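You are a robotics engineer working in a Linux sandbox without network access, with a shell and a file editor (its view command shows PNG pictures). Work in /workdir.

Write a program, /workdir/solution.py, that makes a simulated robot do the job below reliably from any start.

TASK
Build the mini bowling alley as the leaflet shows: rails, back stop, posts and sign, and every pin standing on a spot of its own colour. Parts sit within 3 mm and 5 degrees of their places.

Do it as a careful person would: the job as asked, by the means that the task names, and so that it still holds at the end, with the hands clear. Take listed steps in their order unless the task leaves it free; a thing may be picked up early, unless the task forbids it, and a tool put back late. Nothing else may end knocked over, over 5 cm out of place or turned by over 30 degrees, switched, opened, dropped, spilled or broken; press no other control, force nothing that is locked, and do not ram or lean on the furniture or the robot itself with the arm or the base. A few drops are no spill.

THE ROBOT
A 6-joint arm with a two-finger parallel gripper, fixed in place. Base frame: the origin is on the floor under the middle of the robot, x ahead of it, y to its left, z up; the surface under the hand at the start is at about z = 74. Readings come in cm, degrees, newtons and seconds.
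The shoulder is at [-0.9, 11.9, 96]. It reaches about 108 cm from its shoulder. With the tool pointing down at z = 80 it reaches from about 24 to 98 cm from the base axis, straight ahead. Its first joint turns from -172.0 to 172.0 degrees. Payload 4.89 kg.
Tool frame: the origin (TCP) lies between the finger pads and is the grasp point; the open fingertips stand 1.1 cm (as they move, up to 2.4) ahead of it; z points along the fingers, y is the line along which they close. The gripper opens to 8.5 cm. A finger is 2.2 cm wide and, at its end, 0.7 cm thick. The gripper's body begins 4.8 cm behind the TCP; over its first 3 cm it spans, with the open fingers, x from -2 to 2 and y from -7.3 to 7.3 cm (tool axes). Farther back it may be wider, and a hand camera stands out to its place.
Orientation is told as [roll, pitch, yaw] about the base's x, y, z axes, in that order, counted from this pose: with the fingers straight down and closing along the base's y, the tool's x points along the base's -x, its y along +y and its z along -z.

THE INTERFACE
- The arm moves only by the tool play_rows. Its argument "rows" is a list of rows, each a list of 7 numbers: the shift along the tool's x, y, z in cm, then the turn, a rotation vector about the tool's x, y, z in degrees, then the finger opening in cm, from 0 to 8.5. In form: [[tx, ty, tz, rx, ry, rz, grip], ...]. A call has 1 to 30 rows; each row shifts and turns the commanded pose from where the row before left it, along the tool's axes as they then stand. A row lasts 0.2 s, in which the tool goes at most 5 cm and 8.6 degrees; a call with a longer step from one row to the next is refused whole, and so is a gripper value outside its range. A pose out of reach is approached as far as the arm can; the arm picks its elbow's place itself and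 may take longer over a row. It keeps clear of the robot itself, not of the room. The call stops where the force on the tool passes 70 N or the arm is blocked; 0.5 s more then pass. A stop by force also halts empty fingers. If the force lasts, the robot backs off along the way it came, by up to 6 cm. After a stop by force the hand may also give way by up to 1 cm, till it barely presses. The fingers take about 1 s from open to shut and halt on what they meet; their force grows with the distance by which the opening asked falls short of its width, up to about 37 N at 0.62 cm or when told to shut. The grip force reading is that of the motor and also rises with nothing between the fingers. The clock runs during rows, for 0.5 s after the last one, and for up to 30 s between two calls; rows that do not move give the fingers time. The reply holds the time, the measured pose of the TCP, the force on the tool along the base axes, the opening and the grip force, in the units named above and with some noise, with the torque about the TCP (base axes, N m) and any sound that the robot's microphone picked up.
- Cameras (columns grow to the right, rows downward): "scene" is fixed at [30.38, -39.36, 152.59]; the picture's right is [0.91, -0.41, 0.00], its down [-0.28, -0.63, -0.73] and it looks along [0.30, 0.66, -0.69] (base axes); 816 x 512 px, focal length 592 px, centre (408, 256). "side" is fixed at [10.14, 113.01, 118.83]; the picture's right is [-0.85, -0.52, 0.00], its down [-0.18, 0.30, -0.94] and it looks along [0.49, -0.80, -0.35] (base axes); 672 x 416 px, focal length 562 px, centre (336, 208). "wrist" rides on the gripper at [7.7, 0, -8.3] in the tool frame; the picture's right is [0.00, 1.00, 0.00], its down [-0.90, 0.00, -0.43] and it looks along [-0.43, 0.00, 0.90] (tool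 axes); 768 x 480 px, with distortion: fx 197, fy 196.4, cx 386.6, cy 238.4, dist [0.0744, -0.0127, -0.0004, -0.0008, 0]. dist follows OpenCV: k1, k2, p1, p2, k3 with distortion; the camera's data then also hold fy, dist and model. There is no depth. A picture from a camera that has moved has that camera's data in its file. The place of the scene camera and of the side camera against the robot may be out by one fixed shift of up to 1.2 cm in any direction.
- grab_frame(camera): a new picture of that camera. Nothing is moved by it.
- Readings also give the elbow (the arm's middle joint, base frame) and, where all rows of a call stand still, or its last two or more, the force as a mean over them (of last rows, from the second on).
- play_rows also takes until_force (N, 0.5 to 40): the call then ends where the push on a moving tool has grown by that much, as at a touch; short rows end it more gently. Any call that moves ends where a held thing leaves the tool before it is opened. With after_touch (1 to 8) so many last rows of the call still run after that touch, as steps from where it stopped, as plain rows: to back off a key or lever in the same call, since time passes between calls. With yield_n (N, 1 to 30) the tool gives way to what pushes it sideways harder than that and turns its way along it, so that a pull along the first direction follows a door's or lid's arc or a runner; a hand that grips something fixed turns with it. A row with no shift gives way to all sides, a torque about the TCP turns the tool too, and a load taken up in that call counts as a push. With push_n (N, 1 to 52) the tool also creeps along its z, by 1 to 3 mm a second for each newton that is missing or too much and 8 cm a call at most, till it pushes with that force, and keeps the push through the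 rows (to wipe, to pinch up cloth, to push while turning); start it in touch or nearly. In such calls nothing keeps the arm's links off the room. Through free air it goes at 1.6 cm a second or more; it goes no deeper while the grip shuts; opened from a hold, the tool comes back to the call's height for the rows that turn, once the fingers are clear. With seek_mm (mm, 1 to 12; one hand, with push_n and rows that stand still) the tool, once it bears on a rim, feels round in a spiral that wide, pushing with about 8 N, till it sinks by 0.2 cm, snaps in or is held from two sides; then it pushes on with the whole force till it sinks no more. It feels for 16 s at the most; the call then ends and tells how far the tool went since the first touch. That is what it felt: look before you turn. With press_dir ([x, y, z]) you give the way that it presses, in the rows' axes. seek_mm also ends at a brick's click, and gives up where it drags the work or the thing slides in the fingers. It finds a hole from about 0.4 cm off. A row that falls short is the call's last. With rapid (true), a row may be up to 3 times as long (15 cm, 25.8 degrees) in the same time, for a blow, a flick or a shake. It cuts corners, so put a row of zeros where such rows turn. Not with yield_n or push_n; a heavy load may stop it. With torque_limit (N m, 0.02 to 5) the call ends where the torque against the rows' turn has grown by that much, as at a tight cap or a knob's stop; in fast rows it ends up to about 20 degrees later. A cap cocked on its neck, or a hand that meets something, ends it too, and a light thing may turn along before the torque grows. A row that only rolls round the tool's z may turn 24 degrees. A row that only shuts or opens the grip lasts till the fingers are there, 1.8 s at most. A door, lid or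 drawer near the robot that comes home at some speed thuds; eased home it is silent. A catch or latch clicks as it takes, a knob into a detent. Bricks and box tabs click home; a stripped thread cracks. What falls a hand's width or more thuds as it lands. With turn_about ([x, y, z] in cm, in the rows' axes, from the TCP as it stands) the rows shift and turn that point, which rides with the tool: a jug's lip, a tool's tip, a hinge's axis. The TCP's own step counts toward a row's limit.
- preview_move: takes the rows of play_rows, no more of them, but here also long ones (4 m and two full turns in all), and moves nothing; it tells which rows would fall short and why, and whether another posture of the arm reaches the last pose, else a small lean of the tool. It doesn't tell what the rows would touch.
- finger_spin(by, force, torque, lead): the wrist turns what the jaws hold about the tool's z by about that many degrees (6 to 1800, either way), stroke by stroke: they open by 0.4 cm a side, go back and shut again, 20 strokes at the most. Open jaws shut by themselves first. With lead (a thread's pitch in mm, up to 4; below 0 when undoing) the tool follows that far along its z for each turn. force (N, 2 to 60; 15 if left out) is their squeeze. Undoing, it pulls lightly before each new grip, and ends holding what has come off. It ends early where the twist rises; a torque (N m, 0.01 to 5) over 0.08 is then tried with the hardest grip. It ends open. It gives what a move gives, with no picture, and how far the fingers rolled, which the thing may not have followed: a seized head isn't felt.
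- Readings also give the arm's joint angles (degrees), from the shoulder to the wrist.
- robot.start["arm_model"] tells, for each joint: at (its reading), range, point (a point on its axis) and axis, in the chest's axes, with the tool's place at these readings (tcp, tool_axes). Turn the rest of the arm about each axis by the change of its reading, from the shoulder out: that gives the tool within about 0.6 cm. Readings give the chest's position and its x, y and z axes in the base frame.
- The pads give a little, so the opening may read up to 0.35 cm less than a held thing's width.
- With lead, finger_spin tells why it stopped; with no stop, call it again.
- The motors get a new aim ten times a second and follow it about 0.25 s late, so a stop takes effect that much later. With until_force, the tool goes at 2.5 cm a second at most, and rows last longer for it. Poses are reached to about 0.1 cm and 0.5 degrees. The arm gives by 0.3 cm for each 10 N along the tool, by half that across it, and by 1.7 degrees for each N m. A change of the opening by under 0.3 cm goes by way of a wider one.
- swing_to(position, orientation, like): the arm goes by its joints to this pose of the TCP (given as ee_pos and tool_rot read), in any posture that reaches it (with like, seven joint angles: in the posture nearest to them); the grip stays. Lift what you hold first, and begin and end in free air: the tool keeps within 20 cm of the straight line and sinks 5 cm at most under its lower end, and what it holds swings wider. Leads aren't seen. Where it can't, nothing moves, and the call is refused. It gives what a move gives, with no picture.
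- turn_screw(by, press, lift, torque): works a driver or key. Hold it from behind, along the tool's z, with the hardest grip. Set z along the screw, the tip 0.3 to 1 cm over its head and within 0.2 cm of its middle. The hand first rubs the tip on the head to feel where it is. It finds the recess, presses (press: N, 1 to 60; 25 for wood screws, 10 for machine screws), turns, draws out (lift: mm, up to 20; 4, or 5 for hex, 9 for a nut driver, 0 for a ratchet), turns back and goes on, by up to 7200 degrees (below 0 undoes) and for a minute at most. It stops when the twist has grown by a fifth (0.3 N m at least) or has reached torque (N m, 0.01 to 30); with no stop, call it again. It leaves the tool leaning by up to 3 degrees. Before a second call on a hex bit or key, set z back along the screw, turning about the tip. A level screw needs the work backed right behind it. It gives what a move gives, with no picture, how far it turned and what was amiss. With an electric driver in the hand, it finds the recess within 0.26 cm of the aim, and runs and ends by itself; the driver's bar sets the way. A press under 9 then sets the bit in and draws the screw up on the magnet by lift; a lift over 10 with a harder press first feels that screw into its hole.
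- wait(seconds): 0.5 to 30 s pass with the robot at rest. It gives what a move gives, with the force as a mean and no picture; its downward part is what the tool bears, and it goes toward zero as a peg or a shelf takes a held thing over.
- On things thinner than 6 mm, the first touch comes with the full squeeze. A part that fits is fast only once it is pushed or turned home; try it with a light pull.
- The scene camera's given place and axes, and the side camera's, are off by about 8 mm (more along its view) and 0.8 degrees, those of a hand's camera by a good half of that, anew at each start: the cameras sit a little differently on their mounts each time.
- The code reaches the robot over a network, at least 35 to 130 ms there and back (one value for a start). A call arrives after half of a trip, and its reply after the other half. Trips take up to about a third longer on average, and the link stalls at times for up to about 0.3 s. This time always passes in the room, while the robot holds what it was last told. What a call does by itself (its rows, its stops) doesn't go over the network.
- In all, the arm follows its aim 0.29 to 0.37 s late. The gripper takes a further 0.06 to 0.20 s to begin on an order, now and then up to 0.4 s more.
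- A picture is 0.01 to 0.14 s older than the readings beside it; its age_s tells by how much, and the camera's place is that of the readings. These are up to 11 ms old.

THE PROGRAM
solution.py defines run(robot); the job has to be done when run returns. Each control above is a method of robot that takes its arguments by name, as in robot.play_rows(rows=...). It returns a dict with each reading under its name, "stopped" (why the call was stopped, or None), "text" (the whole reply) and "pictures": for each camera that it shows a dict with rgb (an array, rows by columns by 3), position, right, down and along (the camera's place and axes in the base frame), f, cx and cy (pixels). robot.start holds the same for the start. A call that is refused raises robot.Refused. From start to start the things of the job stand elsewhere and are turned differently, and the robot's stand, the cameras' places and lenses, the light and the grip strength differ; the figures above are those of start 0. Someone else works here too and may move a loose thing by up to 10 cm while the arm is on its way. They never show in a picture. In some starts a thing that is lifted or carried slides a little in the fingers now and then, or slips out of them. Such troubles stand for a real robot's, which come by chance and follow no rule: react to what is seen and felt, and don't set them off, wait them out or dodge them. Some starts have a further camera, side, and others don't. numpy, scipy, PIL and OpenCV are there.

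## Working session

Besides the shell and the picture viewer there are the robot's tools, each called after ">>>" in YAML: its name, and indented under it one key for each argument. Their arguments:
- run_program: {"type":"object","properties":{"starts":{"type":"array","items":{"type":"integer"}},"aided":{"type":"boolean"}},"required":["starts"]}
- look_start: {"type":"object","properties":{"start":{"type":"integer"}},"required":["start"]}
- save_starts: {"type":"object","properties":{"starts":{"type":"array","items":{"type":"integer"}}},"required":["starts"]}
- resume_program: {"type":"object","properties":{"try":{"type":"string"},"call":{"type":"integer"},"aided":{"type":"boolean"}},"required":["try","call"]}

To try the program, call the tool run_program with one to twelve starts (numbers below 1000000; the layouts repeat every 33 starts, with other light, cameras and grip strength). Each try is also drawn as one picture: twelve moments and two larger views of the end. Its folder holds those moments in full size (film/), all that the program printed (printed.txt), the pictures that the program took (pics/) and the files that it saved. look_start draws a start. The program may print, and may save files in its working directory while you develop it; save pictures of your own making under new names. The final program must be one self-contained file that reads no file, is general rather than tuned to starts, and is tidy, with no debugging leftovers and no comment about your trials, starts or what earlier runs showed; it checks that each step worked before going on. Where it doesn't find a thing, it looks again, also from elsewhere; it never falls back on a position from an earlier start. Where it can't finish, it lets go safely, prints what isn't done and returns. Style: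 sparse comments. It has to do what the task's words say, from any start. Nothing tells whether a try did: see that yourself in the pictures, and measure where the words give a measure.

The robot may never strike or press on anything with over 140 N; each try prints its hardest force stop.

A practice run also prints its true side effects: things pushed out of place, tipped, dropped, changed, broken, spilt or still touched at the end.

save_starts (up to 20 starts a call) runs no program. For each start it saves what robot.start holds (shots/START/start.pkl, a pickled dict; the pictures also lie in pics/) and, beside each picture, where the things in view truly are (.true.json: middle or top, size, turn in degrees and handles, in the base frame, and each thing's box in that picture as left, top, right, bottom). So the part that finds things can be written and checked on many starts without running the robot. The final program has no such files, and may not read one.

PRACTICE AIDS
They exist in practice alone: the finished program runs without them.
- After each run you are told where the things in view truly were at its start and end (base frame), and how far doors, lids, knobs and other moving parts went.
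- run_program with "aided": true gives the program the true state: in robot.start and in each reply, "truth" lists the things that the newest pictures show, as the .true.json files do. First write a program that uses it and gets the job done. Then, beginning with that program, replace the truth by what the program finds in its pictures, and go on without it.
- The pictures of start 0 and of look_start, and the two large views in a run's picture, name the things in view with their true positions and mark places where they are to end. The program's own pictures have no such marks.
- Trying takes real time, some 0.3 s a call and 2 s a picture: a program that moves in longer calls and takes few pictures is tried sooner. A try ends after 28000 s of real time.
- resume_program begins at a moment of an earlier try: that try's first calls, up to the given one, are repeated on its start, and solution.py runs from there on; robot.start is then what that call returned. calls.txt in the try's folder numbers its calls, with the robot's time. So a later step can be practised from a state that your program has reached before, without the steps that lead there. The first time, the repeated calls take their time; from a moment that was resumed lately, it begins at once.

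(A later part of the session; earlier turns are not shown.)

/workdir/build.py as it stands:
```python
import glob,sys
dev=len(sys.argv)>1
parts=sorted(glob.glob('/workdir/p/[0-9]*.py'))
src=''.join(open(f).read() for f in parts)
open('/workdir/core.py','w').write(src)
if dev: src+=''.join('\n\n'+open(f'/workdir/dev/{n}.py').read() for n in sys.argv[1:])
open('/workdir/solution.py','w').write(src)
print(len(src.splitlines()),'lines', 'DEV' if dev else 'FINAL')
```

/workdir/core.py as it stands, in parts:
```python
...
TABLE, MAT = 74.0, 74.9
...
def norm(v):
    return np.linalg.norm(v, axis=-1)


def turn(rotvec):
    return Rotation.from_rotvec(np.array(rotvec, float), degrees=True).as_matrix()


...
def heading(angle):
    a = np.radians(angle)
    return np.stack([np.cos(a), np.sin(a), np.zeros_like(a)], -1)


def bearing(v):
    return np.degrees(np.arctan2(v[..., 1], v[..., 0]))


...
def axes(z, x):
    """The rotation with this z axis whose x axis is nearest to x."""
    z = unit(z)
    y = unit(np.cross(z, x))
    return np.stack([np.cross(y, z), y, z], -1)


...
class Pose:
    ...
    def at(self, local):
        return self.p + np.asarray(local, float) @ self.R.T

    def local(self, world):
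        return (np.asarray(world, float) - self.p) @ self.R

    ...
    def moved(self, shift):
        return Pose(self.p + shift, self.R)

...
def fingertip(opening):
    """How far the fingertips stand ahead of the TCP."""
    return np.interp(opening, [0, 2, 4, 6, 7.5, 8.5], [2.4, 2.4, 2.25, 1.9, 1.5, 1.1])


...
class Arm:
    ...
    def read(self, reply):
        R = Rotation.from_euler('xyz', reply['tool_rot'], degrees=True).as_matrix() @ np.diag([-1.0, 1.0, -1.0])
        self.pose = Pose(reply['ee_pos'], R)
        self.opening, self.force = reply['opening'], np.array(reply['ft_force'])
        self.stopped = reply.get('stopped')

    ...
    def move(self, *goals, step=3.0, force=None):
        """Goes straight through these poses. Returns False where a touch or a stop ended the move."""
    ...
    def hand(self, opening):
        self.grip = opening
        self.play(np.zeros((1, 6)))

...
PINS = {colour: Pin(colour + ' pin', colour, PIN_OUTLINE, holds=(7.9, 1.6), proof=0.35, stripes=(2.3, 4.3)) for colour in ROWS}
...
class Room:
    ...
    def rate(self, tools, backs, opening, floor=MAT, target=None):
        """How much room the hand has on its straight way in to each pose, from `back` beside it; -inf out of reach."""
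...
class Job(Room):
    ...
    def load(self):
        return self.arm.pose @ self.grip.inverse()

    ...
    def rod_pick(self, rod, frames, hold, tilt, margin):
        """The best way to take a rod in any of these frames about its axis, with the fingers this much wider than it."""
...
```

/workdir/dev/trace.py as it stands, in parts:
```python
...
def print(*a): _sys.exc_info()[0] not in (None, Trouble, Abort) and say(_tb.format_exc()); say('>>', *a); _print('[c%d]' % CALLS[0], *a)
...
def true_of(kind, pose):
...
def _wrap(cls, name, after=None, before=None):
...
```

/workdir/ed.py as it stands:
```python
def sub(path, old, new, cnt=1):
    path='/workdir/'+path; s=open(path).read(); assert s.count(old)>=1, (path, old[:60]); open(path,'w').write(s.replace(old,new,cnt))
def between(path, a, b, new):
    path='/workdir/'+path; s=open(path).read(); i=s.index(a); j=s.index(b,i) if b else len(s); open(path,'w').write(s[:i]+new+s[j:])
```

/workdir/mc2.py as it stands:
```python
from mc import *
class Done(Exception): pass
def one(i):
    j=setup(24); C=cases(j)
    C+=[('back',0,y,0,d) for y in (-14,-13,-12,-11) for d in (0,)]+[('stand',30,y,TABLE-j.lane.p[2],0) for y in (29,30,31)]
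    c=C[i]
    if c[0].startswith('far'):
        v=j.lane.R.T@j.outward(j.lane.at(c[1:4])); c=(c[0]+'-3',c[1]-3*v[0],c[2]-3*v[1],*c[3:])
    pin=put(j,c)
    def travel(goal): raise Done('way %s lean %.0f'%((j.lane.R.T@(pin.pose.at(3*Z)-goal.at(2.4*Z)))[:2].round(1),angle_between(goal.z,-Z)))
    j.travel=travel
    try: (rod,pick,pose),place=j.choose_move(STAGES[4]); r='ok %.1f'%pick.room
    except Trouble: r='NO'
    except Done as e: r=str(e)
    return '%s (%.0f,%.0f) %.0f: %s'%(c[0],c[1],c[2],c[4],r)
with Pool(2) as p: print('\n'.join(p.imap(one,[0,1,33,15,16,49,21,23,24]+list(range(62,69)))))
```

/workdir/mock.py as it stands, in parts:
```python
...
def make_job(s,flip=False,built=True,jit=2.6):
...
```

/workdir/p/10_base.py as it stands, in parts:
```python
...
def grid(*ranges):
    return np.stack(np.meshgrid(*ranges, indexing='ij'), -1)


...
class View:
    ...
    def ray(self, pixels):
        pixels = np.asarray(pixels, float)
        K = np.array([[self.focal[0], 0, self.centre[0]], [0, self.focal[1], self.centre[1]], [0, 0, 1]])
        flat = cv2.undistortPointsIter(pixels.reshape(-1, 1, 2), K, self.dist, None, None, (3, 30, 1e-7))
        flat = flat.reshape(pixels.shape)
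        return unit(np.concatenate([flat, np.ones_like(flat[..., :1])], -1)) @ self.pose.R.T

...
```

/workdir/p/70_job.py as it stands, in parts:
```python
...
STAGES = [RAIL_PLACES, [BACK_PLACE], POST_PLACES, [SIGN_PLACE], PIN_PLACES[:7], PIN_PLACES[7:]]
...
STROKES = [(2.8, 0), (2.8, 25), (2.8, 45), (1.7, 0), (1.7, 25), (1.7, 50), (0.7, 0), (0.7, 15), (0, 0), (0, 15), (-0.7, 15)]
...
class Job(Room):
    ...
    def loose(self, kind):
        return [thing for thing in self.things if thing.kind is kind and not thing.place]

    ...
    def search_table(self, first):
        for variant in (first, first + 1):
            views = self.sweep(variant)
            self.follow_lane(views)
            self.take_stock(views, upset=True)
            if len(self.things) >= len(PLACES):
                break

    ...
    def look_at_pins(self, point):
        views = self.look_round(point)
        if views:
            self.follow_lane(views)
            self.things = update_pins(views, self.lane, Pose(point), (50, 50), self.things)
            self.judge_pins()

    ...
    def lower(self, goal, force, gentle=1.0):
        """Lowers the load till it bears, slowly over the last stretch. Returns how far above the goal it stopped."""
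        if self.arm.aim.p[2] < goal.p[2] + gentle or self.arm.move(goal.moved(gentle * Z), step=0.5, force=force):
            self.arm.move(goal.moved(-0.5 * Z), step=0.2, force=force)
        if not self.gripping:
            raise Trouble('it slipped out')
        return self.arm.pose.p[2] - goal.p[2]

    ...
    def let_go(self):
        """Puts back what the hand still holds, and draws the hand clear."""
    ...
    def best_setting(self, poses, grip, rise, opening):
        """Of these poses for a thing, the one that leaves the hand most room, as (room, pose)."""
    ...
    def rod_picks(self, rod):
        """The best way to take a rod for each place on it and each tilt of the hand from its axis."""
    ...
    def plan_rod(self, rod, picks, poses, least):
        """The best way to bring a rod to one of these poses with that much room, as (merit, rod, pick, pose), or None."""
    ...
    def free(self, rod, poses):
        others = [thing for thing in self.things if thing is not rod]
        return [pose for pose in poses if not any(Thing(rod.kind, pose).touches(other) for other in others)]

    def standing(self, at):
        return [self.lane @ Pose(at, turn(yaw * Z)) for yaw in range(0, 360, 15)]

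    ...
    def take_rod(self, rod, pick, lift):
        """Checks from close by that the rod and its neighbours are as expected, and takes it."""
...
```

```bash
cd /workdir && python - <<'EOF'
from ed import sub as S
f='p/70_job.py'
S(f,'''            for (behind, lean), share, facing in itertools.product(STROKES if helps else [], (0.35, 0.2, 0.5), (-1, 1)):
                tip = Pose(pose.at(share * rod.kind.length * Z) - behind * way,
                           turn(lean * np.cross(Z, way)) @ axes(-Z, facing * way))
                tool = tip @ Pose(-fingertip(0) * Z)
''','''            manners = itertools.product(STROKES if helps else [], (0, 20, -20, 35, -35), (0.35, 0.2, 0.5), (-1, 1))
            for (behind, lean), sway, share, facing in manners:
                R = turn(sway * way) @ turn(lean * np.cross(Z, way)) @ axes(-Z, facing * way)
                tool = Pose(pose.at(share * rod.kind.length * Z) - behind * way, R) @ Pose(-fingertip(0) * Z)
''')
EOF
python build.py; python mc2.py | head -9
cat > dev/corner.py <<'EOF'
LIMIT[:] = [1100, 12]
_wo = Job.work_on; _DONE = []
def _tip(j, pin, at, d):
    d = j.lane.R @ heading(float(d))
    pin, pick, pose = j.plan_rod(pin, j.rod_picks(pin)[:1], j.standing((0, 11, 0)), -0.5)
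    j.take_rod(pin, pick, 5)
    R = turn(28 * np.cross(Z, d))
    poses = [Pose(j.lane.at(at) + 0.7 * Z, R @ axes(Z, s * d)) for s in (1, -1)]
    room, pose = j.best_setting(poses, j.grip, 4, 4.0); say('TIP room', room)
    if room < -1: j.let_go(); return
    goal = pose @ j.grip
    j.travel(goal.moved(10 * Z)); j.lower(goal, 4); j.arm.hand(4.0); j.held = None
    j.arm.move(j.arm.aim.moved(12 * Z), step=0.6); j.things.remove(pin)
    j.look_at_pins(j.lane.at(at))
def _work(j, stage):
    if stage is STAGES[4] and not _DONE:
        _DONE.append(1); t = TABLE - j.lane.p[2]
        n = int(j.lane.p[0] * 1e4) % 3
        pins = sorted([p for p in j.loose(PINS['blue']) if p.upright], key=lambda p: norm(p.pose.p - j.kin.base))
        _tip(j, pins[0], *[((-6, -14.95, 0), 0), ((-3, -14.95, 0), 0), ((2, -14.95, 0), 180)][n])
        _tip(j, pins[1], (33, 28.3, t), 180)
        j.search_table(1)
        say('loose', [(t.kind.name[:2], j.lane.local(t.middle).round(1).tolist(), round(bearing(t.pose.z) - bearing(j.lane.x)), true_of(t.kind, t.pose)) for t in j.things if not t.place and not t.upright])
    _wo(j, stage)
Job.work_on = _work
_wrap(Arm, 'stroke', lambda a, r, p0, *x: say('stroke from', JOB[0].lane.local(p0.at(2.4 * Z)), 'by', (a.pose.p - p0.p) @ JOB[0].lane.R, 'z', p0.z @ JOB[0].lane.R, a.force, a.stopped), lambda a, *x: a.pose)
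EOF
python build.py log trace corner
```

```text
2239 lines FINAL
back (-5,-15) 0: NO
back (0,-15) 0: way [0. 0.] lean 15
back (4,-15) 180: way [-0.  0.] lean 15
stand end (27,28) 0: way [0. 0.] lean 38
stand end (38,28) 0: NO
stand face (20,0) 270: way [ 0. -0.] lean 15
far106-3 (29,39) 129: way [-2.2 -1.7] lean 45
far110-3 (34,38) 82: NO
far110-3 (34,38) 127: NO
2383 lines DEV
```

>>> run_program:
  starts: [364,366,369]
  aided: true

```text
start 364: the program ran to its end; ended at 293 s after 200 calls; force stops 0; side effects: none; picture: runs/061_start364/film.png
truly, at the start (base frame, cm): side rail middle [71.8, 21.0, 78.2], turned -90.0 degrees; side rail middle [76.0, 21.0, 78.2], turned -90.0 degrees; back stop middle [65.0, -5.5, 79.3], turned 0.0 degrees; dowel post middle [60.0, -17.5, 81.6], turned -90.0 degrees; dowel post middle [66.0, -17.5, 81.6], turned -90.0 degrees; strike sign middle [53.3, -21.0, 77.6], turned -179.0 degrees; red bottle pin middle [54.7, 53.7, 79.1], turned -149.0 degrees; yellow bottle pin middle [75.5, 63.7, 79.1], turned 73.0 degrees; yellow bottle pin middle [55.8, 60.5, 79.1], turned -90.0 degrees; green bottle pin middle [64.4, 55.9, 79.1], turned -140.0 degrees; green bottle pin middle [49.0, 60.2, 79.1], turned 29.0 degrees; green bottle pin middle [68.8, 49.8, 79.1], turned -164.0 degrees; blue bottle pin middle [45.8, 71.2, 78.2], turned 170.0 degrees; blue bottle pin middle [66.8, 67.9, 78.2], turned -153.0 degrees; blue bottle pin middle [54.7, 46.6, 79.1], turned -35.0 degrees; blue bottle pin middle [48.1, 51.0, 79.1], turned 119.0 degrees
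truly, at the end (base frame, cm): side rail middle [47.6, 21.8, 78.4], turned -90.0 degrees; side rail middle [67.2, 21.8, 78.4], turned -90.0 degrees; back stop middle [57.5, 4.2, 80.4], turned 0.0 degrees; dowel post middle [50.4, 1.0, 83.0], turned 149.0 degrees; dowel post middle [64.4, 1.0, 83.0], turned -90.0 degrees; strike sign middle [57.4, 1.0, 88.5], turned -180.0 degrees; red bottle pin middle [54.7, 53.7, 79.1], turned -149.0 degrees; yellow bottle pin middle [75.5, 63.7, 79.1], turned 73.0 degrees; yellow bottle pin middle [55.8, 60.5, 79.1], turned -90.0 degrees; green bottle pin middle [64.4, 55.9, 79.1], turned -140.0 degrees; green bottle pin middle [49.0, 60.2, 79.1], turned 29.0 degrees; green bottle pin middle [68.8, 49.8, 79.1], turned -164.0 degrees; blue bottle pin middle [45.8, 71.2, 78.2], turned 170.0 degrees; blue bottle pin middle [66.8, 67.9, 78.2], turned -153.0 degrees; blue bottle pin middle [54.7, 46.6, 79.1], turned -35.0 degrees; blue bottle pin middle [48.1, 51.0, 79.1], turned 119.0 degrees
[c196] Stopped: too many values to unpack (expected 3)
[c198] Not done: blue pin on spot 1, blue pin on spot 2, blue pin on spot 3, blue pin on spot 4, green pin on spot 5, green pin on spot 6, green pin on spot 7, yellow pin on spot 8, yellow pin on spot 9, red pin on spot 10
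[c198] errors r0.10 r0.10 b0.11 p0.04 p0.04 s0.04 b38.74 b38.53 b38.84 b39.67 g41.04 g39.51 g38.46 y44.63 y44.79 r34.05

start 366: the program ran to its end; ended at 324 s after 200 calls; force stops 0; side effects: none; picture: runs/061_start366/film.png
truly, at the start (base frame, cm): side rail middle [71.8, 16.0, 78.2], turned -90.0 degrees; side rail middle [76.0, 16.0, 78.2], turned -90.0 degrees; back stop middle [65.0, -10.5, 79.3], turned 0.0 degrees; dowel post middle [60.0, -22.5, 81.6], turned -90.0 degrees; dowel post middle [66.0, -22.5, 81.6], turned -90.0 degrees; strike sign middle [66.5, -16.5, 77.6], turned 0.0 degrees; red bottle pin middle [54.8, 48.3, 79.1], turned -75.0 degrees; yellow bottle pin middle [84.0, 51.6, 78.2], turned -72.0 degrees; yellow bottle pin middle [59.4, 41.2, 79.1], turned 175.0 degrees; green bottle pin middle [59.5, 62.7, 78.2], turned 98.0 degrees; green bottle pin middle [73.4, 65.2, 78.3], turned 166.0 degrees; green bottle pin middle [49.3, 51.9, 79.1], turned 10.0 degrees; blue bottle pin middle [51.5, 42.8, 79.1], turned -78.0 degrees; blue bottle pin middle [40.6, 43.4, 75.5], turned -95.0 degrees; blue bottle pin middle [73.6, 43.2, 79.1], turned 154.0 degrees; blue bottle pin middle [53.5, 58.8, 79.1], turned -66.0 degrees
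truly, at the end (base frame, cm): side rail middle [47.6, 16.9, 78.4], turned -90.0 degrees; side rail middle [67.2, 16.9, 78.4], turned -90.0 degrees; back stop middle [57.4, -0.6, 80.4], turned 0.0 degrees; dowel post middle [64.4, -3.9, 83.0], turned -90.0 degrees; dowel post middle [50.4, -4.0, 83.0], turned 117.0 degrees; strike sign middle [57.4, -4.0, 88.5], turned 0.0 degrees; red bottle pin middle [54.8, 48.3, 79.1], turned -75.0 degrees; yellow bottle pin middle [84.0, 51.6, 78.2], turned -72.0 degrees; yellow bottle pin middle [59.4, 41.2, 79.1], turned 175.0 degrees; green bottle pin middle [59.5, 62.7, 78.2], turned 98.0 degrees; green bottle pin middle [73.4, 65.2, 78.3], turned 166.0 degrees; green bottle pin middle [49.3, 51.9, 79.1], turned 10.0 degrees; blue bottle pin middle [51.5, 42.8, 79.1], turned -78.0 degrees; blue bottle pin middle [40.6, 43.4, 75.5], turned -95.0 degrees; blue bottle pin middle [73.6, 43.2, 79.1], turned 154.0 degrees; blue bottle pin middle [53.5, 58.8, 79.1], turned -66.0 degrees
[c196] Stopped: too many values to unpack (expected 3)
[c198] Not done: blue pin on spot 1, blue pin on spot 2, blue pin on spot 3, blue pin on spot 4, green pin on spot 5, green pin on spot 6, green pin on spot 7, yellow pin on spot 8, yellow pin on spot 9, red pin on spot 10
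[c198] errors r0.18 r0.17 b0.15 p0.03 p0.10 s0.03 b39.72 b39.87 b40.53 b41.20 g45.05 g45.63 g46.63 y30.62 y30.32 r33.62

start 369: the program ran to its end; ended at 312 s after 207 calls; force stops 0; side effects: none; picture: runs/061_start369/film.png
truly, at the start (base frame, cm): side rail middle [71.8, 21.0, 78.2], turned -90.0 degrees; side rail middle [76.0, 21.0, 78.2], turned -90.0 degrees; back stop middle [65.0, -5.5, 79.3], turned 0.0 degrees; dowel post middle [60.0, -17.5, 81.6], turned -90.0 degrees; dowel post middle [66.0, -17.5, 81.6], turned -90.0 degrees; strike sign middle [60.7, -13.2, 77.6], turned -171.0 degrees; red bottle pin middle [46.7, 47.6, 79.1], turned 127.0 degrees; yellow bottle pin middle [54.6, 54.0, 79.1], turned 27.0 degrees; yellow bottle pin middle [62.4, 46.8, 79.1], turned -110.0 degrees; green bottle pin middle [48.7, 54.9, 79.1], turned 12.0 degrees; green bottle pin middle [64.3, 69.8, 78.2], turned -121.0 degrees; green bottle pin middle [79.9, 53.1, 78.2], turned -157.0 degrees; blue bottle pin middle [48.6, 65.9, 78.2], turned 151.0 degrees; blue bottle pin middle [63.4, 56.2, 79.1], turned -100.0 degrees; blue bottle pin middle [69.0, 53.7, 79.1], turned 88.0 degrees; blue bottle pin middle [74.2, 61.4, 79.1], turned 2.0 degrees
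truly, at the end (base frame, cm): side rail middle [47.4, 21.8, 78.4], turned -90.0 degrees; side rail middle [66.9, 21.8, 78.4], turned -90.0 degrees; back stop middle [57.3, 4.2, 80.4], turned 0.0 degrees; dowel post middle [64.2, 1.0, 83.0], turned -90.0 degrees; dowel post middle [50.3, 0.9, 83.0], turned 120.0 degrees; strike sign middle [57.2, 0.9, 88.5], turned -180.0 degrees; red bottle pin middle [46.7, 47.6, 79.1], turned 127.0 degrees; yellow bottle pin middle [54.6, 54.0, 79.1], turned 27.0 degrees; yellow bottle pin middle [62.4, 46.8, 79.1], turned -110.0 degrees; green bottle pin middle [48.7, 54.9, 79.1], turned 12.0 degrees; green bottle pin middle [64.3, 69.8, 78.2], turned -121.0 degrees; green bottle pin middle [79.9, 53.1, 78.2], turned -157.0 degrees; blue bottle pin middle [48.6, 65.9, 78.2], turned 151.0 degrees; blue bottle pin middle [63.4, 56.2, 79.1], turned -100.0 degrees; blue bottle pin middle [69.0, 53.7, 79.1], turned 88.0 degrees; blue bottle pin middle [74.2, 61.4, 79.1], turned 2.0 degrees
[c203] Stopped: too many values to unpack (expected 3)
[c205] Not done: blue pin on spot 1, blue pin on spot 2, blue pin on spot 3, blue pin on spot 4, green pin on spot 5, green pin on spot 6, green pin on spot 7, yellow pin on spot 8, yellow pin on spot 9, red pin on spot 10
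[c205] errors r0.17 r0.15 b0.08 p0.07 p0.07 s0.04 b49.31 b47.79 b46.66 b45.94 g43.18 g43.82 g44.90 y31.89 y31.13 r29.81
```

```bash
cd /workdir && python - <<'EOF'
from ed import sub as S
f='p/70_job.py'
S(f,"helps = self.free(rod, [rod.pose]) and any(pick.room","helps = any(pick.room")
S(f,"self.rate([tool, tool.moved(5 * way)], 7 * Z,","self.rate([tool.moved(i * way) for i in range(6)], 7 * Z,")
S('dev/corner.py',"j.standing((0, 11, 0)), -0.5)","j.standing((0, 11, 0)), -0.5)[1:]")
EOF
python build.py; python mc2.py | head -4; python - <<'EOF'
from mock import *
for s in (1,3,6):
  j=make_job(s); t=TABLE-j.lane.p[2]
  pins = sorted([p for p in j.loose(PINS['blue']) if p.upright], key=lambda p: norm(p.pose.p - j.kin.base))
  out=[]
  for pin,at,d in [(pins[0],(-6, -14.95, 0), 0), (pins[0],(-3, -14.95, 0), 0), (pins[0],(2, -14.95, 0), 180),(pins[1],(33, 28.3, t), 180),(pins[1],(23, 28.3, t), 0)]:
    d = j.lane.R @ heading(float(d))
    pin, pick, pose = j.plan_rod(pin, j.rod_picks(pin)[:1], j.standing((0, 11, 0)), -0.5)[1:]
    R = turn(28 * np.cross(Z, d)); j.held=pin
    poses = [Pose(j.lane.at(at) + 0.7 * Z, R @ axes(Z, s * d)) for s in (1, -1)]
    out.append(round(j.best_setting(poses, pick.grip, 4, 4.0)[0],1))
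    poses = [Pose(j.lane.at(at) + 0.7 * Z, R @ axes(Z, s * np.cross(Z,d))) for s in (1, -1)]
    out.append(round(j.best_setting(poses, pick.grip, 4, 4.0)[0],1)); j.held=None
  print(np.array(out))
EOF
```

```text
2239 lines FINAL
back (-5,-15) 0: way [0. 0.] lean 15
back (0,-15) 0: way [0. 0.] lean 15
back (4,-15) 180: way [-0.  0.] lean 15
stand end (27,28) 0: way [0. 0.] lean 38
[-2.1 -1.6 -2.1 -1.6 -2.1 -1.6 -1.4  0.2 -inf -inf]
[-2.1 -1.6 -2.1 -1.6 -2.1 -1.6 -1.4  0.2 -inf -inf]
[-2.1 -1.6 -2.1 -1.6 -2.1 -1.6 -1.4  0.2 -inf -inf]
```

```bash
cd /workdir && python - <<'EOF'
from ed import sub as S, between as B
s=open('dev/corner.py').read()
a=s.index("    pin, pick, pose = j.plan_rod"); b=s.index("    goal = pose @ j.grip")
s=s[:a]+'''    R = turn(27 * np.cross(Z, d))
    poses = [Pose(j.lane.at(at) + 0.7 * Z, R @ turn(yaw * Z)) for yaw in range(0, 360, 15)]
    plans = [(*j.best_setting(poses, pick.grip, 4, 4.6), pick) for pick in [j.rod_pick(pin, [pin.pose @ Pose(R=turn(r * Z)) for r in range(0, 360, 15)], 7.9, tilt, 1.8) for tilt in (0, 20, -20, 30, -30)] if pick.room > 0.2]
    room, pose, pick = max(plans, key=lambda p: p[0]); say('TIP room', room)
    if room < -0.3: return
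    j.take_rod(pin, pick, 5)
'''+s[b:]
s=s.replace("j.arm.hand(4.0)","j.arm.hand(4.6)").replace("j.arm.aim.moved(12 * Z), step=0.6","j.arm.aim @ Pose(-5 * Z), (j.arm.aim @ Pose(-5 * Z)).moved(6 * Z), step=0.8")
open('dev/corner.py','w').write(s)
EOF
python - <<'EOF'
from mock import *
import core
class Done(Exception): pass
src=open('dev/corner.py').read(); ns=dict(vars(core)); ns.update(LIMIT=[0,0],say=print,_wrap=lambda *a:0); exec(src,ns)
j=make_job(1); t=TABLE-j.lane.p[2]
def tr(*a): raise Done
j.take_rod=tr
pins = sorted([p for p in j.loose(PINS['blue']) if p.upright], key=lambda p: norm(p.pose.p - j.kin.base))
for a in [(pins[0],(-6, -14.95, 0), 0), (pins[0],(-3, -14.95, 0), 0), (pins[0],(2, -14.95, 0), 180),(pins[1],(33, 28.3, t), 180)]:
    try: ns['_tip'](j,*a)
    except Done: pass
EOF
python build.py log trace corner; grep -n "c19[0-9]\|c20[0-3]" runs/061*/trace.txt | cut -c1-110
```

```text
TIP room 0.3900644347017881
TIP room 0.3900644347017881
TIP room 0.39006443470178986
TIP room 0.6914999821442415
2383 lines DEV
runs/061_start364/trace.txt:36:[196 c196 p73] panel sign True [ -0.   -19.98   9.5 ] yaw 0.3 e[ 0.   -0.    0.
runs/061_start364/trace.txt:37:[196 c196 p73] Traceback (most recent call last):
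runs/061_start364/trace.txt:52:[196 c196 p73] >> Stopped: too many values to unpack (expected 3)
runs/061_start364/trace.txt:53:[196 c196 p73] let_go
runs/061_start364/trace.txt:54:[197 c198 p73] >> Not done: blue pin on spot 1, blue pin on spot 2, blue pin on
runs/061_start364/trace.txt:55:[198 c198 p73] >> errors r0.10 r0.10 b0.11 p0.04 p0.04 s0.04 b38.74 b38.53 b38.
runs/061_start364/trace.txt:56:[198 c198 p73] end
runs/061_start366/trace.txt:36:[207 c196 p72] panel sign True [ -0.   -20.02   9.46] yaw 0.1 e[-0.01 -0.02 -0.
runs/061_start366/trace.txt:37:[207 c196 p72] Traceback (most recent call last):
runs/061_start366/trace.txt:52:[207 c196 p72] >> Stopped: too many values to unpack (expected 3)
runs/061_start366/trace.txt:53:[207 c196 p72] let_go
runs/061_start366/trace.txt:54:[208 c198 p72] >> Not done: blue pin on spot 1, blue pin on spot 2, blue pin on
runs/061_start366/trace.txt:55:[209 c198 p72] >> errors r0.18 r0.17 b0.15 p0.03 p0.10 s0.03 b39.72 b39.87 b40.
runs/061_start366/trace.txt:56:[209 c198 p72] end
runs/061_start369/trace.txt:42:[197 c192 p72] load sign d [0. 0. 0.] [ 0. -0.  0.] at [ -0.03 -20.03  17.1 ] e
runs/061_start369/trace.txt:43:[202 c195 p72] lower short 0.02 F [0.  0.6 2.6] stopped in r
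runs/061_start369/trace.txt:44:[203 c196 p73] load sign d [ 0. -0.  0.] [-0. -0. -0.] at [ -0.01 -20.04   9.47
runs/061_start369/trace.txt:45:[208 c203 p75] panel sign True [  0.02 -19.96   9.47] yaw 0.4 e[0.05 0.06 0.01]
runs/061_start369/trace.txt:46:[208 c203 p75] Traceback (most recent call last):
runs/061_start369/trace.txt:61:[208 c203 p75] >> Stopped: too many values to unpack (expected 3)
runs/061_start369/trace.txt:62:[208 c203 p75] let_go
```

>>> run_program:
  starts: [364,366,369]
  aided: true

```text
start 364: the program ran to its end; ended at 1189 s after 790 calls; force stops 0; side effects: none; picture: runs/062_start364/film.png
truly, at the start (base frame, cm): side rail middle [71.8, 21.0, 78.2], turned -90.0 degrees; side rail middle [76.0, 21.0, 78.2], turned -90.0 degrees; back stop middle [65.0, -5.5, 79.3], turned 0.0 degrees; dowel post middle [60.0, -17.5, 81.6], turned -90.0 degrees; dowel post middle [66.0, -17.5, 81.6], turned -90.0 degrees; strike sign middle [53.3, -21.0, 77.6], turned -179.0 degrees; red bottle pin middle [54.7, 53.7, 79.1], turned -149.0 degrees; yellow bottle pin middle [75.5, 63.7, 79.1], turned 73.0 degrees; yellow bottle pin middle [55.8, 60.5, 79.1], turned -90.0 degrees; green bottle pin middle [64.4, 55.9, 79.1], turned -140.0 degrees; green bottle pin middle [49.0, 60.2, 79.1], turned 29.0 degrees; green bottle pin middle [68.8, 49.8, 79.1], turned -164.0 degrees; blue bottle pin middle [45.8, 71.2, 78.2], turned 170.0 degrees; blue bottle pin middle [66.8, 67.9, 78.2], turned -153.0 degrees; blue bottle pin middle [54.7, 46.6, 79.1], turned -35.0 degrees; blue bottle pin middle [48.1, 51.0, 79.1], turned 119.0 degrees
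truly, at the end (base frame, cm): side rail middle [67.2, 21.9, 78.4], turned -90.0 degrees; side rail middle [47.6, 21.8, 78.4], turned -90.0 degrees; back stop middle [57.5, 4.2, 80.4], turned 0.0 degrees; dowel post middle [64.4, 1.0, 83.0], turned -91.0 degrees; dowel post middle [50.4, 1.0, 83.0], turned 119.0 degrees; strike sign middle [57.5, 1.0, 88.5], turned 180.0 degrees; red bottle pin middle [57.4, 19.9, 80.5], turned -165.0 degrees; yellow bottle pin middle [59.7, 15.9, 80.5], turned 44.0 degrees; yellow bottle pin middle [55.1, 15.8, 80.5], turned -135.0 degrees; green bottle pin middle [53.0, 12.0, 80.5], turned -154.0 degrees; green bottle pin middle [61.8, 12.1, 80.5], turned -1.0 degrees; green bottle pin middle [57.4, 11.9, 80.5], turned 122.0 degrees; blue bottle pin middle [59.7, 7.9, 80.5], turned 66.0 degrees; blue bottle pin middle [55.1, 8.2, 80.5], turned -49.0 degrees; blue bottle pin middle [64.3, 8.1, 80.5], turned -33.0 degrees; blue bottle pin middle [50.7, 8.0, 80.5], turned 109.0 degrees
[c193] sign: a move was stopped: stopped in row 13: the held thing left the tool; the commanded pose is now the measured one
[c513] pin: not found
[c579] pin: a move was stopped: stopped in row 1: the held thing left the tool; the commanded pose is now the measured one
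[c594] pin: no room for the hand
[c608] pin: no room for the hand
[c679] pin: a move was stopped: stopped in row 13: the held thing left the tool; the commanded pose is now the measured one
[c788] The bowling alley is built.
[c788] errors r0.09 r0.19 b0.10 p0.03 p0.02 s0.10 b0.11 b0.11 b0.21 b0.15 g0.10 g0.10 g0.14 y0.11 y0.05 r0.11

start 366: the program ran to its end; ended at 397 s after 236 calls; force stops 0; side effects: none; picture: runs/062_start366/film.png
truly, at the start (base frame, cm): side rail middle [71.8, 16.0, 78.2], turned -90.0 degrees; side rail middle [76.0, 16.0, 78.2], turned -90.0 degrees; back stop middle [65.0, -10.5, 79.3], turned 0.0 degrees; dowel post middle [60.0, -22.5, 81.6], turned -90.0 degrees; dowel post middle [66.0, -22.5, 81.6], turned -90.0 degrees; strike sign middle [66.5, -16.5, 77.6], turned 0.0 degrees; red bottle pin middle [54.8, 48.3, 79.1], turned -75.0 degrees; yellow bottle pin middle [84.0, 51.6, 78.2], turned -72.0 degrees; yellow bottle pin middle [59.4, 41.2, 79.1], turned 175.0 degrees; green bottle pin middle [59.5, 62.7, 78.2], turned 98.0 degrees; green bottle pin middle [73.4, 65.2, 78.3], turned 166.0 degrees; green bottle pin middle [49.3, 51.9, 79.1], turned 10.0 degrees; blue bottle pin middle [51.5, 42.8, 79.1], turned -78.0 degrees; blue bottle pin middle [40.6, 43.4, 75.5], turned -95.0 degrees; blue bottle pin middle [73.6, 43.2, 79.1], turned 154.0 degrees; blue bottle pin middle [53.5, 58.8, 79.1], turned -66.0 degrees
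truly, at the end (base frame, cm): side rail middle [47.6, 16.9, 78.4], turned -90.0 degrees; side rail middle [67.2, 16.8, 78.4], turned -90.0 degrees; back stop middle [57.4, -0.8, 80.4], turned 0.0 degrees; dowel post middle [64.4, -4.0, 83.0], turned -90.0 degrees; dowel post middle [50.4, -4.0, 83.0], turned -90.0 degrees; strike sign middle [57.4, -4.0, 88.5], turned 0.0 degrees; red bottle pin middle [54.8, 48.3, 79.1], turned -75.0 degrees; yellow bottle pin middle [84.0, 51.6, 78.2], turned -72.0 degrees; yellow bottle pin middle [59.4, 41.2, 79.1], turned 175.0 degrees; green bottle pin middle [59.5, 62.7, 78.2], turned 98.0 degrees; green bottle pin middle [73.4, 65.2, 78.3], turned 166.0 degrees; green bottle pin middle [49.3, 51.9, 79.1], turned 10.0 degrees; blue bottle pin middle [53.9, 1.3, 77.8], turned -95.0 degrees; blue bottle pin middle [40.6, 43.4, 75.5], turned -95.0 degrees; blue bottle pin middle [73.6, 43.2, 79.1], turned 154.0 degrees; blue bottle pin middle [53.4, 58.8, 79.1], turned -66.0 degrees
[c226] Stopped: no free way for the hand
[c234] Not done: blue pin on spot 1, blue pin on spot 2, blue pin on spot 3, blue pin on spot 4, green pin on spot 5, green pin on spot 6, green pin on spot 7, yellow pin on spot 8, yellow pin on spot 9, red pin on spot 10
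[c234] errors r0.19 r0.07 b0.05 p0.02 p0.01 s0.01 b4.59/90 b3.47/90 b6.60/90 b10.75/90 g45.06 g45.63 g46.63 y30.62 y30.32 r33.62

start 369: the program ran to its end; ended at 1023 s after 665 calls; force stops 0; side effects: none; picture: runs/062_start369/film.png
truly, at the start (base frame, cm): side rail middle [71.8, 21.0, 78.2], turned -90.0 degrees; side rail middle [76.0, 21.0, 78.2], turned -90.0 degrees; back stop middle [65.0, -5.5, 79.3], turned 0.0 degrees; dowel post middle [60.0, -17.5, 81.6], turned -90.0 degrees; dowel post middle [66.0, -17.5, 81.6], turned -90.0 degrees; strike sign middle [60.7, -13.2, 77.6], turned -171.0 degrees; red bottle pin middle [46.7, 47.6, 79.1], turned 127.0 degrees; yellow bottle pin middle [54.6, 54.0, 79.1], turned 27.0 degrees; yellow bottle pin middle [62.4, 46.8, 79.1], turned -110.0 degrees; green bottle pin middle [48.7, 54.9, 79.1], turned 12.0 degrees; green bottle pin middle [64.3, 69.8, 78.2], turned -121.0 degrees; green bottle pin middle [79.9, 53.1, 78.2], turned -157.0 degrees; blue bottle pin middle [48.6, 65.9, 78.2], turned 151.0 degrees; blue bottle pin middle [63.4, 56.2, 79.1], turned -100.0 degrees; blue bottle pin middle [69.0, 53.7, 79.1], turned 88.0 degrees; blue bottle pin middle [74.2, 61.4, 79.1], turned 2.0 degrees
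truly, at the end (base frame, cm): side rail middle [47.6, 21.7, 78.4], turned -90.0 degrees; side rail middle [67.2, 21.7, 78.4], turned -90.0 degrees; back stop middle [57.4, 4.1, 80.4], turned 0.0 degrees; dowel post middle [64.4, 1.0, 83.0], turned -90.0 degrees; dowel post middle [50.4, 1.0, 83.0], turned 120.0 degrees; strike sign middle [57.3, 1.0, 88.5], turned 180.0 degrees; red bottle pin middle [57.5, 19.7, 80.5], turned 127.0 degrees; yellow bottle pin middle [55.0, 15.7, 80.5], turned 42.0 degrees; yellow bottle pin middle [59.6, 15.7, 80.5], turned -95.0 degrees; green bottle pin middle [53.0, 11.8, 80.5], turned -3.0 degrees; green bottle pin middle [61.8, 12.0, 80.5], turned 60.0 degrees; green bottle pin middle [57.4, 12.0, 80.5], turned 82.0 degrees; blue bottle pin middle [50.6, 8.1, 80.5], turned -57.0 degrees; blue bottle pin middle [64.1, 8.0, 80.5], turned 73.0 degrees; blue bottle pin middle [59.7, 7.9, 80.5], turned -33.0 degrees; blue bottle pin middle [55.2, 8.0, 80.5], turned 153.0 degrees
[c663] The bowling alley is built.
[c663] errors r0.01 r0.01 b0.12/4 p0.03 p0.03 s0.11 b0.06 b0.10 b0.20 b0.11 g0.21 g0.01 g0.10 y0.24 y0.19 r0.13
```

```bash
cd /workdir && for d in runs/062*; do echo == $d; grep "TIP\|loose\|stroke\|>>" $d/trace.txt | cut -c1-220; done
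```

```text
== runs/062_start364
[212 c193 p69] >> sign: a move was stopped: stopped in row 13: the held thing left the tool; the commanded pose is now the measured one
[283 c269 p102] TIP room 0.4512180146363095
[309 c290 p108] TIP room 1.8318058746006374
[404 c406 p162] loose [('bl', [-1.5, -14.1, 1.6], 15, 'e[-0.05  0.06  0.08] t89.8/90')]
[528 c513 p191] >> pin: not found
[590 c579 p221] >> pin: a move was stopped: stopped in row 1: the held thing left the tool; the commanded pose is now the measured one
[623 c593 p225] stroke from [27.49 27.56  0.68] by [-0.12  5.01 -1.02] z [ 0.56 -0.25 -0.79] [-0.5  0.   0.4] None
[624 c594 p225] >> pin: no room for the hand
[652 c607 p229] stroke from [27.42 27.08  0.98] by [-0.1   5.02 -0.83] z [ 0.55 -0.26 -0.79] [ 1.1 -0.4  0.3] None
[653 c608 p229] >> pin: no room for the hand
[729 c679 p251] >> pin: a move was stopped: stopped in row 13: the held thing left the tool; the commanded pose is now the measured one
[831 c788 p291] >> The bowling alley is built.
[833 c788 p291] >> errors r0.09 r0.19 b0.10 p0.03 p0.02 s0.10 b0.11 b0.11 b0.21 b0.15 g0.10 g0.10 g0.14 y0.11 y0.05 r0.11
== runs/062_start366
[225 c199 p73] TIP room 0.42609626187365246
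[251 c219 p79] TIP room 1.8867154145465892
[257 c226 p81] >> Stopped: no free way for the hand
[263 c234 p81] >> Not done: blue pin on spot 1, blue pin on spot 2, blue pin on spot 3, blue pin on spot 4, green pin on spot 5, green pin on spot 6, green pin on spot 7, yellow pin on spot 8, yellow pin on spot 9, red p
[264 c234 p81] >> errors r0.19 r0.07 b0.05 p0.02 p0.01 s0.01 b4.59/90 b3.47/90 b6.60/90 b10.75/90 g45.06 g45.63 g46.63 y30.62 y30.32 r33.62
== runs/062_start369
[214 c200 p73] TIP room 0.45880505095142654
[239 c221 p79] TIP room 1.2053199968499597
[340 c339 p133] loose [('bl', [28.4, 28.6, -0.6], 176, 'e[-0.04  0.11  0.2 ] t89.7/90')]
[703 c663 p234] >> The bowling alley is built.
[704 c663 p234] >> errors r0.01 r0.01 b0.12/4 p0.03 p0.03 s0.11 b0.06 b0.10 b0.20 b0.11 g0.21 g0.01 g0.10 y0.24 y0.19 r0.13
```

```bash
cd /workdir && cat > hist.py <<'EOF'
import pickle,sys,numpy as np
np.set_printoptions(precision=1,suppress=True)
L=pickle.load(open(f'/workdir/runs/{sys.argv[1]}/log.pkl','rb')); p,R=L['lane']; seen=[]
for i,v in enumerate(L['views']):
    for t in v['truth'] or []:
        if sys.argv[2] in t['name'] and t['tilt']>float(sys.argv[3]) and v['tag']!='look_at_load':
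            q=(np.array(t['centre'])-p)@R
            if not any(np.linalg.norm(q-s)<0.15 and tt==t['tilt'] for s,tt in seen): seen.append((q,t['tilt'])); print(i,v['tag'],q,t['tilt'],t['yaw'])
EOF
python hist.py 062_start364 blue 5; echo; python hist.py 062_start369 blue 5; python hist.py 062_start369 back 0; awk 'NR>52' runs/062_start364/trace.txt | grep -v "lower\|load" | cut -c1-200 | head -42
```

```text
104 look_at_pins [ -1.6 -14.2   1.5] 90 104.0
110 look_at_pins [28.8 27.7 -0.8] 90 -87.0
221 look_at_pins [26.2 26.7 -0.8] 90 -90.0
225 look_at_pins [26.2 27.2 -0.8] 90 -90.0
229 look_at_pins [26.2 28.5 -0.8] 90 -90.0

75 look_at_pins [  2.2 -14.7   1.5] 90 -84.0
81 look_at_pins [28.6 28.5 -0.8] 90 86.0
141 set_pin [  2.4 -14.9   1.5] 90 -82.0
155 take [  2.4 -14.9   1.5] 91 -82.0
141 set_pin [ -0.  -16.9   4.1] 4 0.0
[404 c406 p162] stock bl bl gr gr gr ye ye re ra* ra* ba* po* po* si* blL
[404 c406 p162] loose [('bl', [-1.5, -14.1, 1.6], 15, 'e[-0.05  0.06  0.08] t89.8/90')]
[414 c410 p164] take blue pin [ -5.74 -15.28   1.5 ] tilt 65/36 s 2.2 open 2.4 e[-0.03 -0.    0.04] t89.7/90
[435 c427 p168] take blue pin [ 9.42 46.94 -2.32] tilt 15/15 s -0.3 open 3.6 e[0.01 0.02 0.05] t0.0/0
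[454 c445 p172] take blue pin [-11.63  50.16  -2.32] tilt 0/0 s 0.0 open 3.6 e[-0.04 -0.06  0.05] t0.0/0
[471 c460 p176] take green pin [ 6.97 34.95 -1.42] tilt 0/0 s 0.0 open 3.6 e[-0.03  0.04  0.05] t0.0/0
[489 c475 p180] take green pin [11.37 28.94 -1.42] tilt 0/0 s 0.0 open 3.6 e[-0.03  0.12  0.05] t0.0/0
[508 c492 p184] take green pin [-8.36 39.29 -1.42] tilt 0/0 s 0.0 open 3.6 e[0.03 0.08 0.05] t0.0/0
[528 c513 p191] pins b*(0.04,-0.13) b*(-0.02,0.08) g*(0.07,0.05) g*(0.04,-0.06) g*(-0.08,0.09) y(18.13,42.76) y(-1.61,39.54) r(-2.71,32.75) b*(0.04,-0.04)
[528 c513 p191] >> pin: not found
[528 c513 p191] let_go
[537 c523 p195] pins b*(0.05,-0.15) b*(-0.04,0.07) g*(0.06,0.02) g*(-0.08,0.09) y(18.13,42.76) y(-1.61,39.54) r(-2.71,32.75) b*(0.02,-0.06) g*(0.03,-0.11)
[573 c571 p219] stock bl* bl* gr* gr* ye ye re ra* ra* ba* po* po* si* bl* gr* blL
[585 c573 p220] take blue pin [32.62 27.73 -0.44] tilt 63/37 s -2.3 open 2.4 e[-0.44  0.01  0.39] t89.9/90
[590 c579 p221] >> pin: a move was stopped: stopped in row 1: the held thing left the tool; the commanded pose is now the measured one
[590 c579 p221] let_go
[603 c590 p225] pins b*(0.04,-0.11) b*(-0.05,0.10) g*(0.05,0.07) g*(-0.07,0.09) y(18.14,42.75) y(-1.61,39.54) r(-2.71,32.75) b*(0.01,-0.03) g*(0.01,-0.06) bL(30.47,26.82)
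[623 c593 p225] stroke from [27.49 27.56  0.68] by [-0.12  5.01 -1.02] z [ 0.56 -0.25 -0.79] [-0.5  0.   0.4] None
[624 c594 p225] >> pin: no room for the hand
[624 c594 p225] let_go
[632 c604 p229] pins b*(0.04,-0.11) b*(-0.05,0.10) g*(0.05,0.07) g*(-0.07,0.09) y(18.12,42.76) y(-1.61,39.54) r(-2.71,32.75) b*(0.01,-0.03) g*(0.01,-0.06) bL(30.42,27.25)
[652 c607 p229] stroke from [27.42 27.08  0.98] by [-0.1   5.02 -0.83] z [ 0.55 -0.26 -0.79] [ 1.1 -0.4  0.3] None
[653 c608 p229] >> pin: no room for the hand
[653 c608 p229] let_go
[662 c618 p233] pins b*(0.04,-0.11) b*(-0.05,0.10) g*(0.05,0.07) g*(-0.07,0.09) y(18.11,42.77) y(-1.61,39.54) r(-2.71,32.75) b*(0.01,-0.03) g*(0.01,-0.06) bL(30.46,28.52)
[669 c620 p234] take blue pin [30.49 28.18 -0.89] tilt 55/43 s -2.0 open 2.4 e[ 0.04 -0.16 -0.03] t89.4/90
[689 c641 p241] pins b*(0.05,-0.09) b*(-0.03,0.09) g*(0.07,0.06) g*(-0.09,0.08) y(18.11,42.77) y(-1.61,39.54) r(-2.71,32.75) b*(0.03,-0.05) g*(0.02,-0.09) b(6.70,-12.56)
[692 c643 p242] take blue pin [  6.62 -12.53   0.  ] tilt 15/15 s 0.3 open 3.6 e[-0.08  0.05  0.07] t0.0/0
[707 c658 p246] take yellow pin [-1.62 39.59 -1.42] tilt 0/0 s 0.0 open 3.6 e[-0.03  0.07  0.05] t0.0/0
[723 c673 p250] take yellow pin [18.16 42.76 -1.39] tilt 15/15 s -0.3 open 3.6 e[0.03 0.03 0.08] t0.3/0
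[729 c679 p251] >> pin: a move was stopped: stopped in row 13: the held thing left the tool; the commanded pose is now the measured one
[729 c679 p251] let_go
[737 c689 p255] pins b*(0.05,-0.09) b*(-0.03,0.09) g*(0.07,0.06) g*(-0.09,0.08) y*(-0.07,0.04) r(-2.71,32.75) b*(0.03,-0.05) g*(0.02,-0.09) b*(0.16,0.05) y(12.18,24.77)
[740 c691 p256] take yellow pin [12.15 24.84 -1.4 ] tilt 0/0 s -0.0 open 3.6 e[-0.03  0.02  0.07] t0.3/0
[760 c710 p260] take red pin [-2.74 32.83 -1.42] tilt 0/0 s 0.0 open 3.6 e[-0.05  0.11  0.05] t0.0/0
[779 c727 p265] panel rail True [ 9.93  0.87 -0.93] yaw 90.1 e[ 0.13 -0.04  0.03] t0.1/0 dyaw 0.1
[782 c731 p267] panel rail True [-9.67  0.81 -0.88] yaw 90.0 e[ 0.13 -0.01  0.08] t0.1/0 dyaw 0.0
[786 c735 p269] panel back stop True [  0.11 -16.85  -0.05] yaw 0.3 e[ 0.03 -0.07 -0.03] t0.1/0 dyaw 0.3
[789 c739 p271] panel sign True [  0.05 -19.96   9.52] yaw 179.8 e[-0.04  0.02  0.08] t0.3/0 dyaw -0.2
[796 c747 p275] pins b*(0.05,-0.09) g*(0.08,0.07) g*(-0.08,0.08) y*(-0.05,-0.03) r(0.10,-1.42) b*(-0.00,-0.05) g*(0.04,-0.07) b*(0.17,0.06) y*(0.03,0.03) b*(-0.03,0.09)
[798 c749 p276] take red pin [ 0.12 -1.44  0.  ] tilt 0/0 s 0.0 open 3.6 e[ 0.02 -0.06  0.07] t0.0/0
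[814 c766 p281] panel rail True [ 9.89  0.87 -0.96] yaw 90.0 e[ 0.09 -0.05  0.01] t0.0/0 dyaw 0.0
```

```bash
cd /workdir && cat off.py | head -40; cat > e27.py <<'EOF'
from ed import sub as S, between as B
S('p/10_base.py','import itertools\n','import copy\nimport itertools\n')
S('p/10_base.py','''    def sample(self, image, points):
''','''    def coarse_rays(self):
        return self.ray(grid(*(np.linspace(0, side - 1, 25) for side in self.clear.shape))[..., ::-1])

    def toward(self, direction):
        """The part of this view that looks that way."""
        part = copy.copy(self)
        part.clear = self.clear * (cv2.resize(self.coarse_rays() @ direction, self.clear.shape[::-1]) > 0)
        return part

    def sample(self, image, points):
''')
S('p/10_base.py',"rays = self.pose.p + self.ray(grid(*(np.linspace(0, side - 1, 25) for side in self.clear.shape))[..., ::-1])","rays = self.pose.p + self.coarse_rays()")
EOF
python e27.py; python build.py
```

```text
from core import *
from common import *
import time,glob
np.set_printoptions(suppress=True,precision=2,linewidth=220)
def mkview(e,mount):
    pic=dict(e['pic']); pic['rgb']=cv2.imdecode(pic['rgb'],1)
    class R:
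        def grab_frame(s,camera): return {'pictures':{'wrist':pic}}
    a=Arm.__new__(Arm); a.robot=R(); a.pose=Pose(*e['tool']); a.opening=e['opening']; a.mount=mount
    v=a.picture(); v.tag=e['tag']; v.truth=e['truth']; v.opening=e['opening']; return v
def load(run,tags=None,idx=None):
    d=pickle.load(open(f'/workdir/runs/{run}/log.pkl','rb')); m=Pose(*d['mount'])
    V=[]
    for i,e in enumerate(d['views']):
        if (tags is None or any(e['tag'].startswith(t) for t in tags)) and (idx is None or i in idx): V.append(mkview(e,m)); V[-1].index=i
    return V,Pose(*d['lane']),m
def bgr(v): return np.ascontiguousarray(v.rgb[...,::-1].astype(np.uint8))
S13=[2,4,8,9,13,20,25,28]
_D={}
def raw(run):
    if run not in _D: _D[run]=pickle.load(open(f'/workdir/runs/{run}/log.pkl','rb'))
    return _D[run]
def get(run,i):
    d=raw(run); e=d['views'][i]; v=mkview(e,Pose(*d['mount'])); v.index=i; v.e=e
    v.guess=Pose(*e['pose']) if 'pose' in e else None
    return v
def tagged(run,tag,kind=''):
    return [i for i,e in enumerate(raw(run)['views']) if e['tag']==tag and kind in e.get('kind','')]
def mosaic(ims,cols=2,name='v/a.png'):
    ims=list(ims)+[np.zeros_like(ims[0])]*(-len(ims)%cols)
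    cv2.imwrite('/workdir/'+name,np.vstack([np.hstack(ims[i:i+cols]) for i in range(0,len(ims),cols)]))
def dots(im,v,pts,col=(0,0,255),K=1,o=(0,0)):
    for a in v.pixel(np.reshape(pts,(-1,3))): cv2.circle(im,(int(round((a[0]-o[0]+.5)*K-.5)),int(round((a[1]-o[1]+.5)*K-.5))),1,col,-1)
    return im
def crop(v,x,y,w,h,K): return cv2.resize(bgr(v)[y:y+h,x:x+w],None,fx=K,fy=K,interpolation=cv2.INTER_CUBIC)
2249 lines FINAL
```

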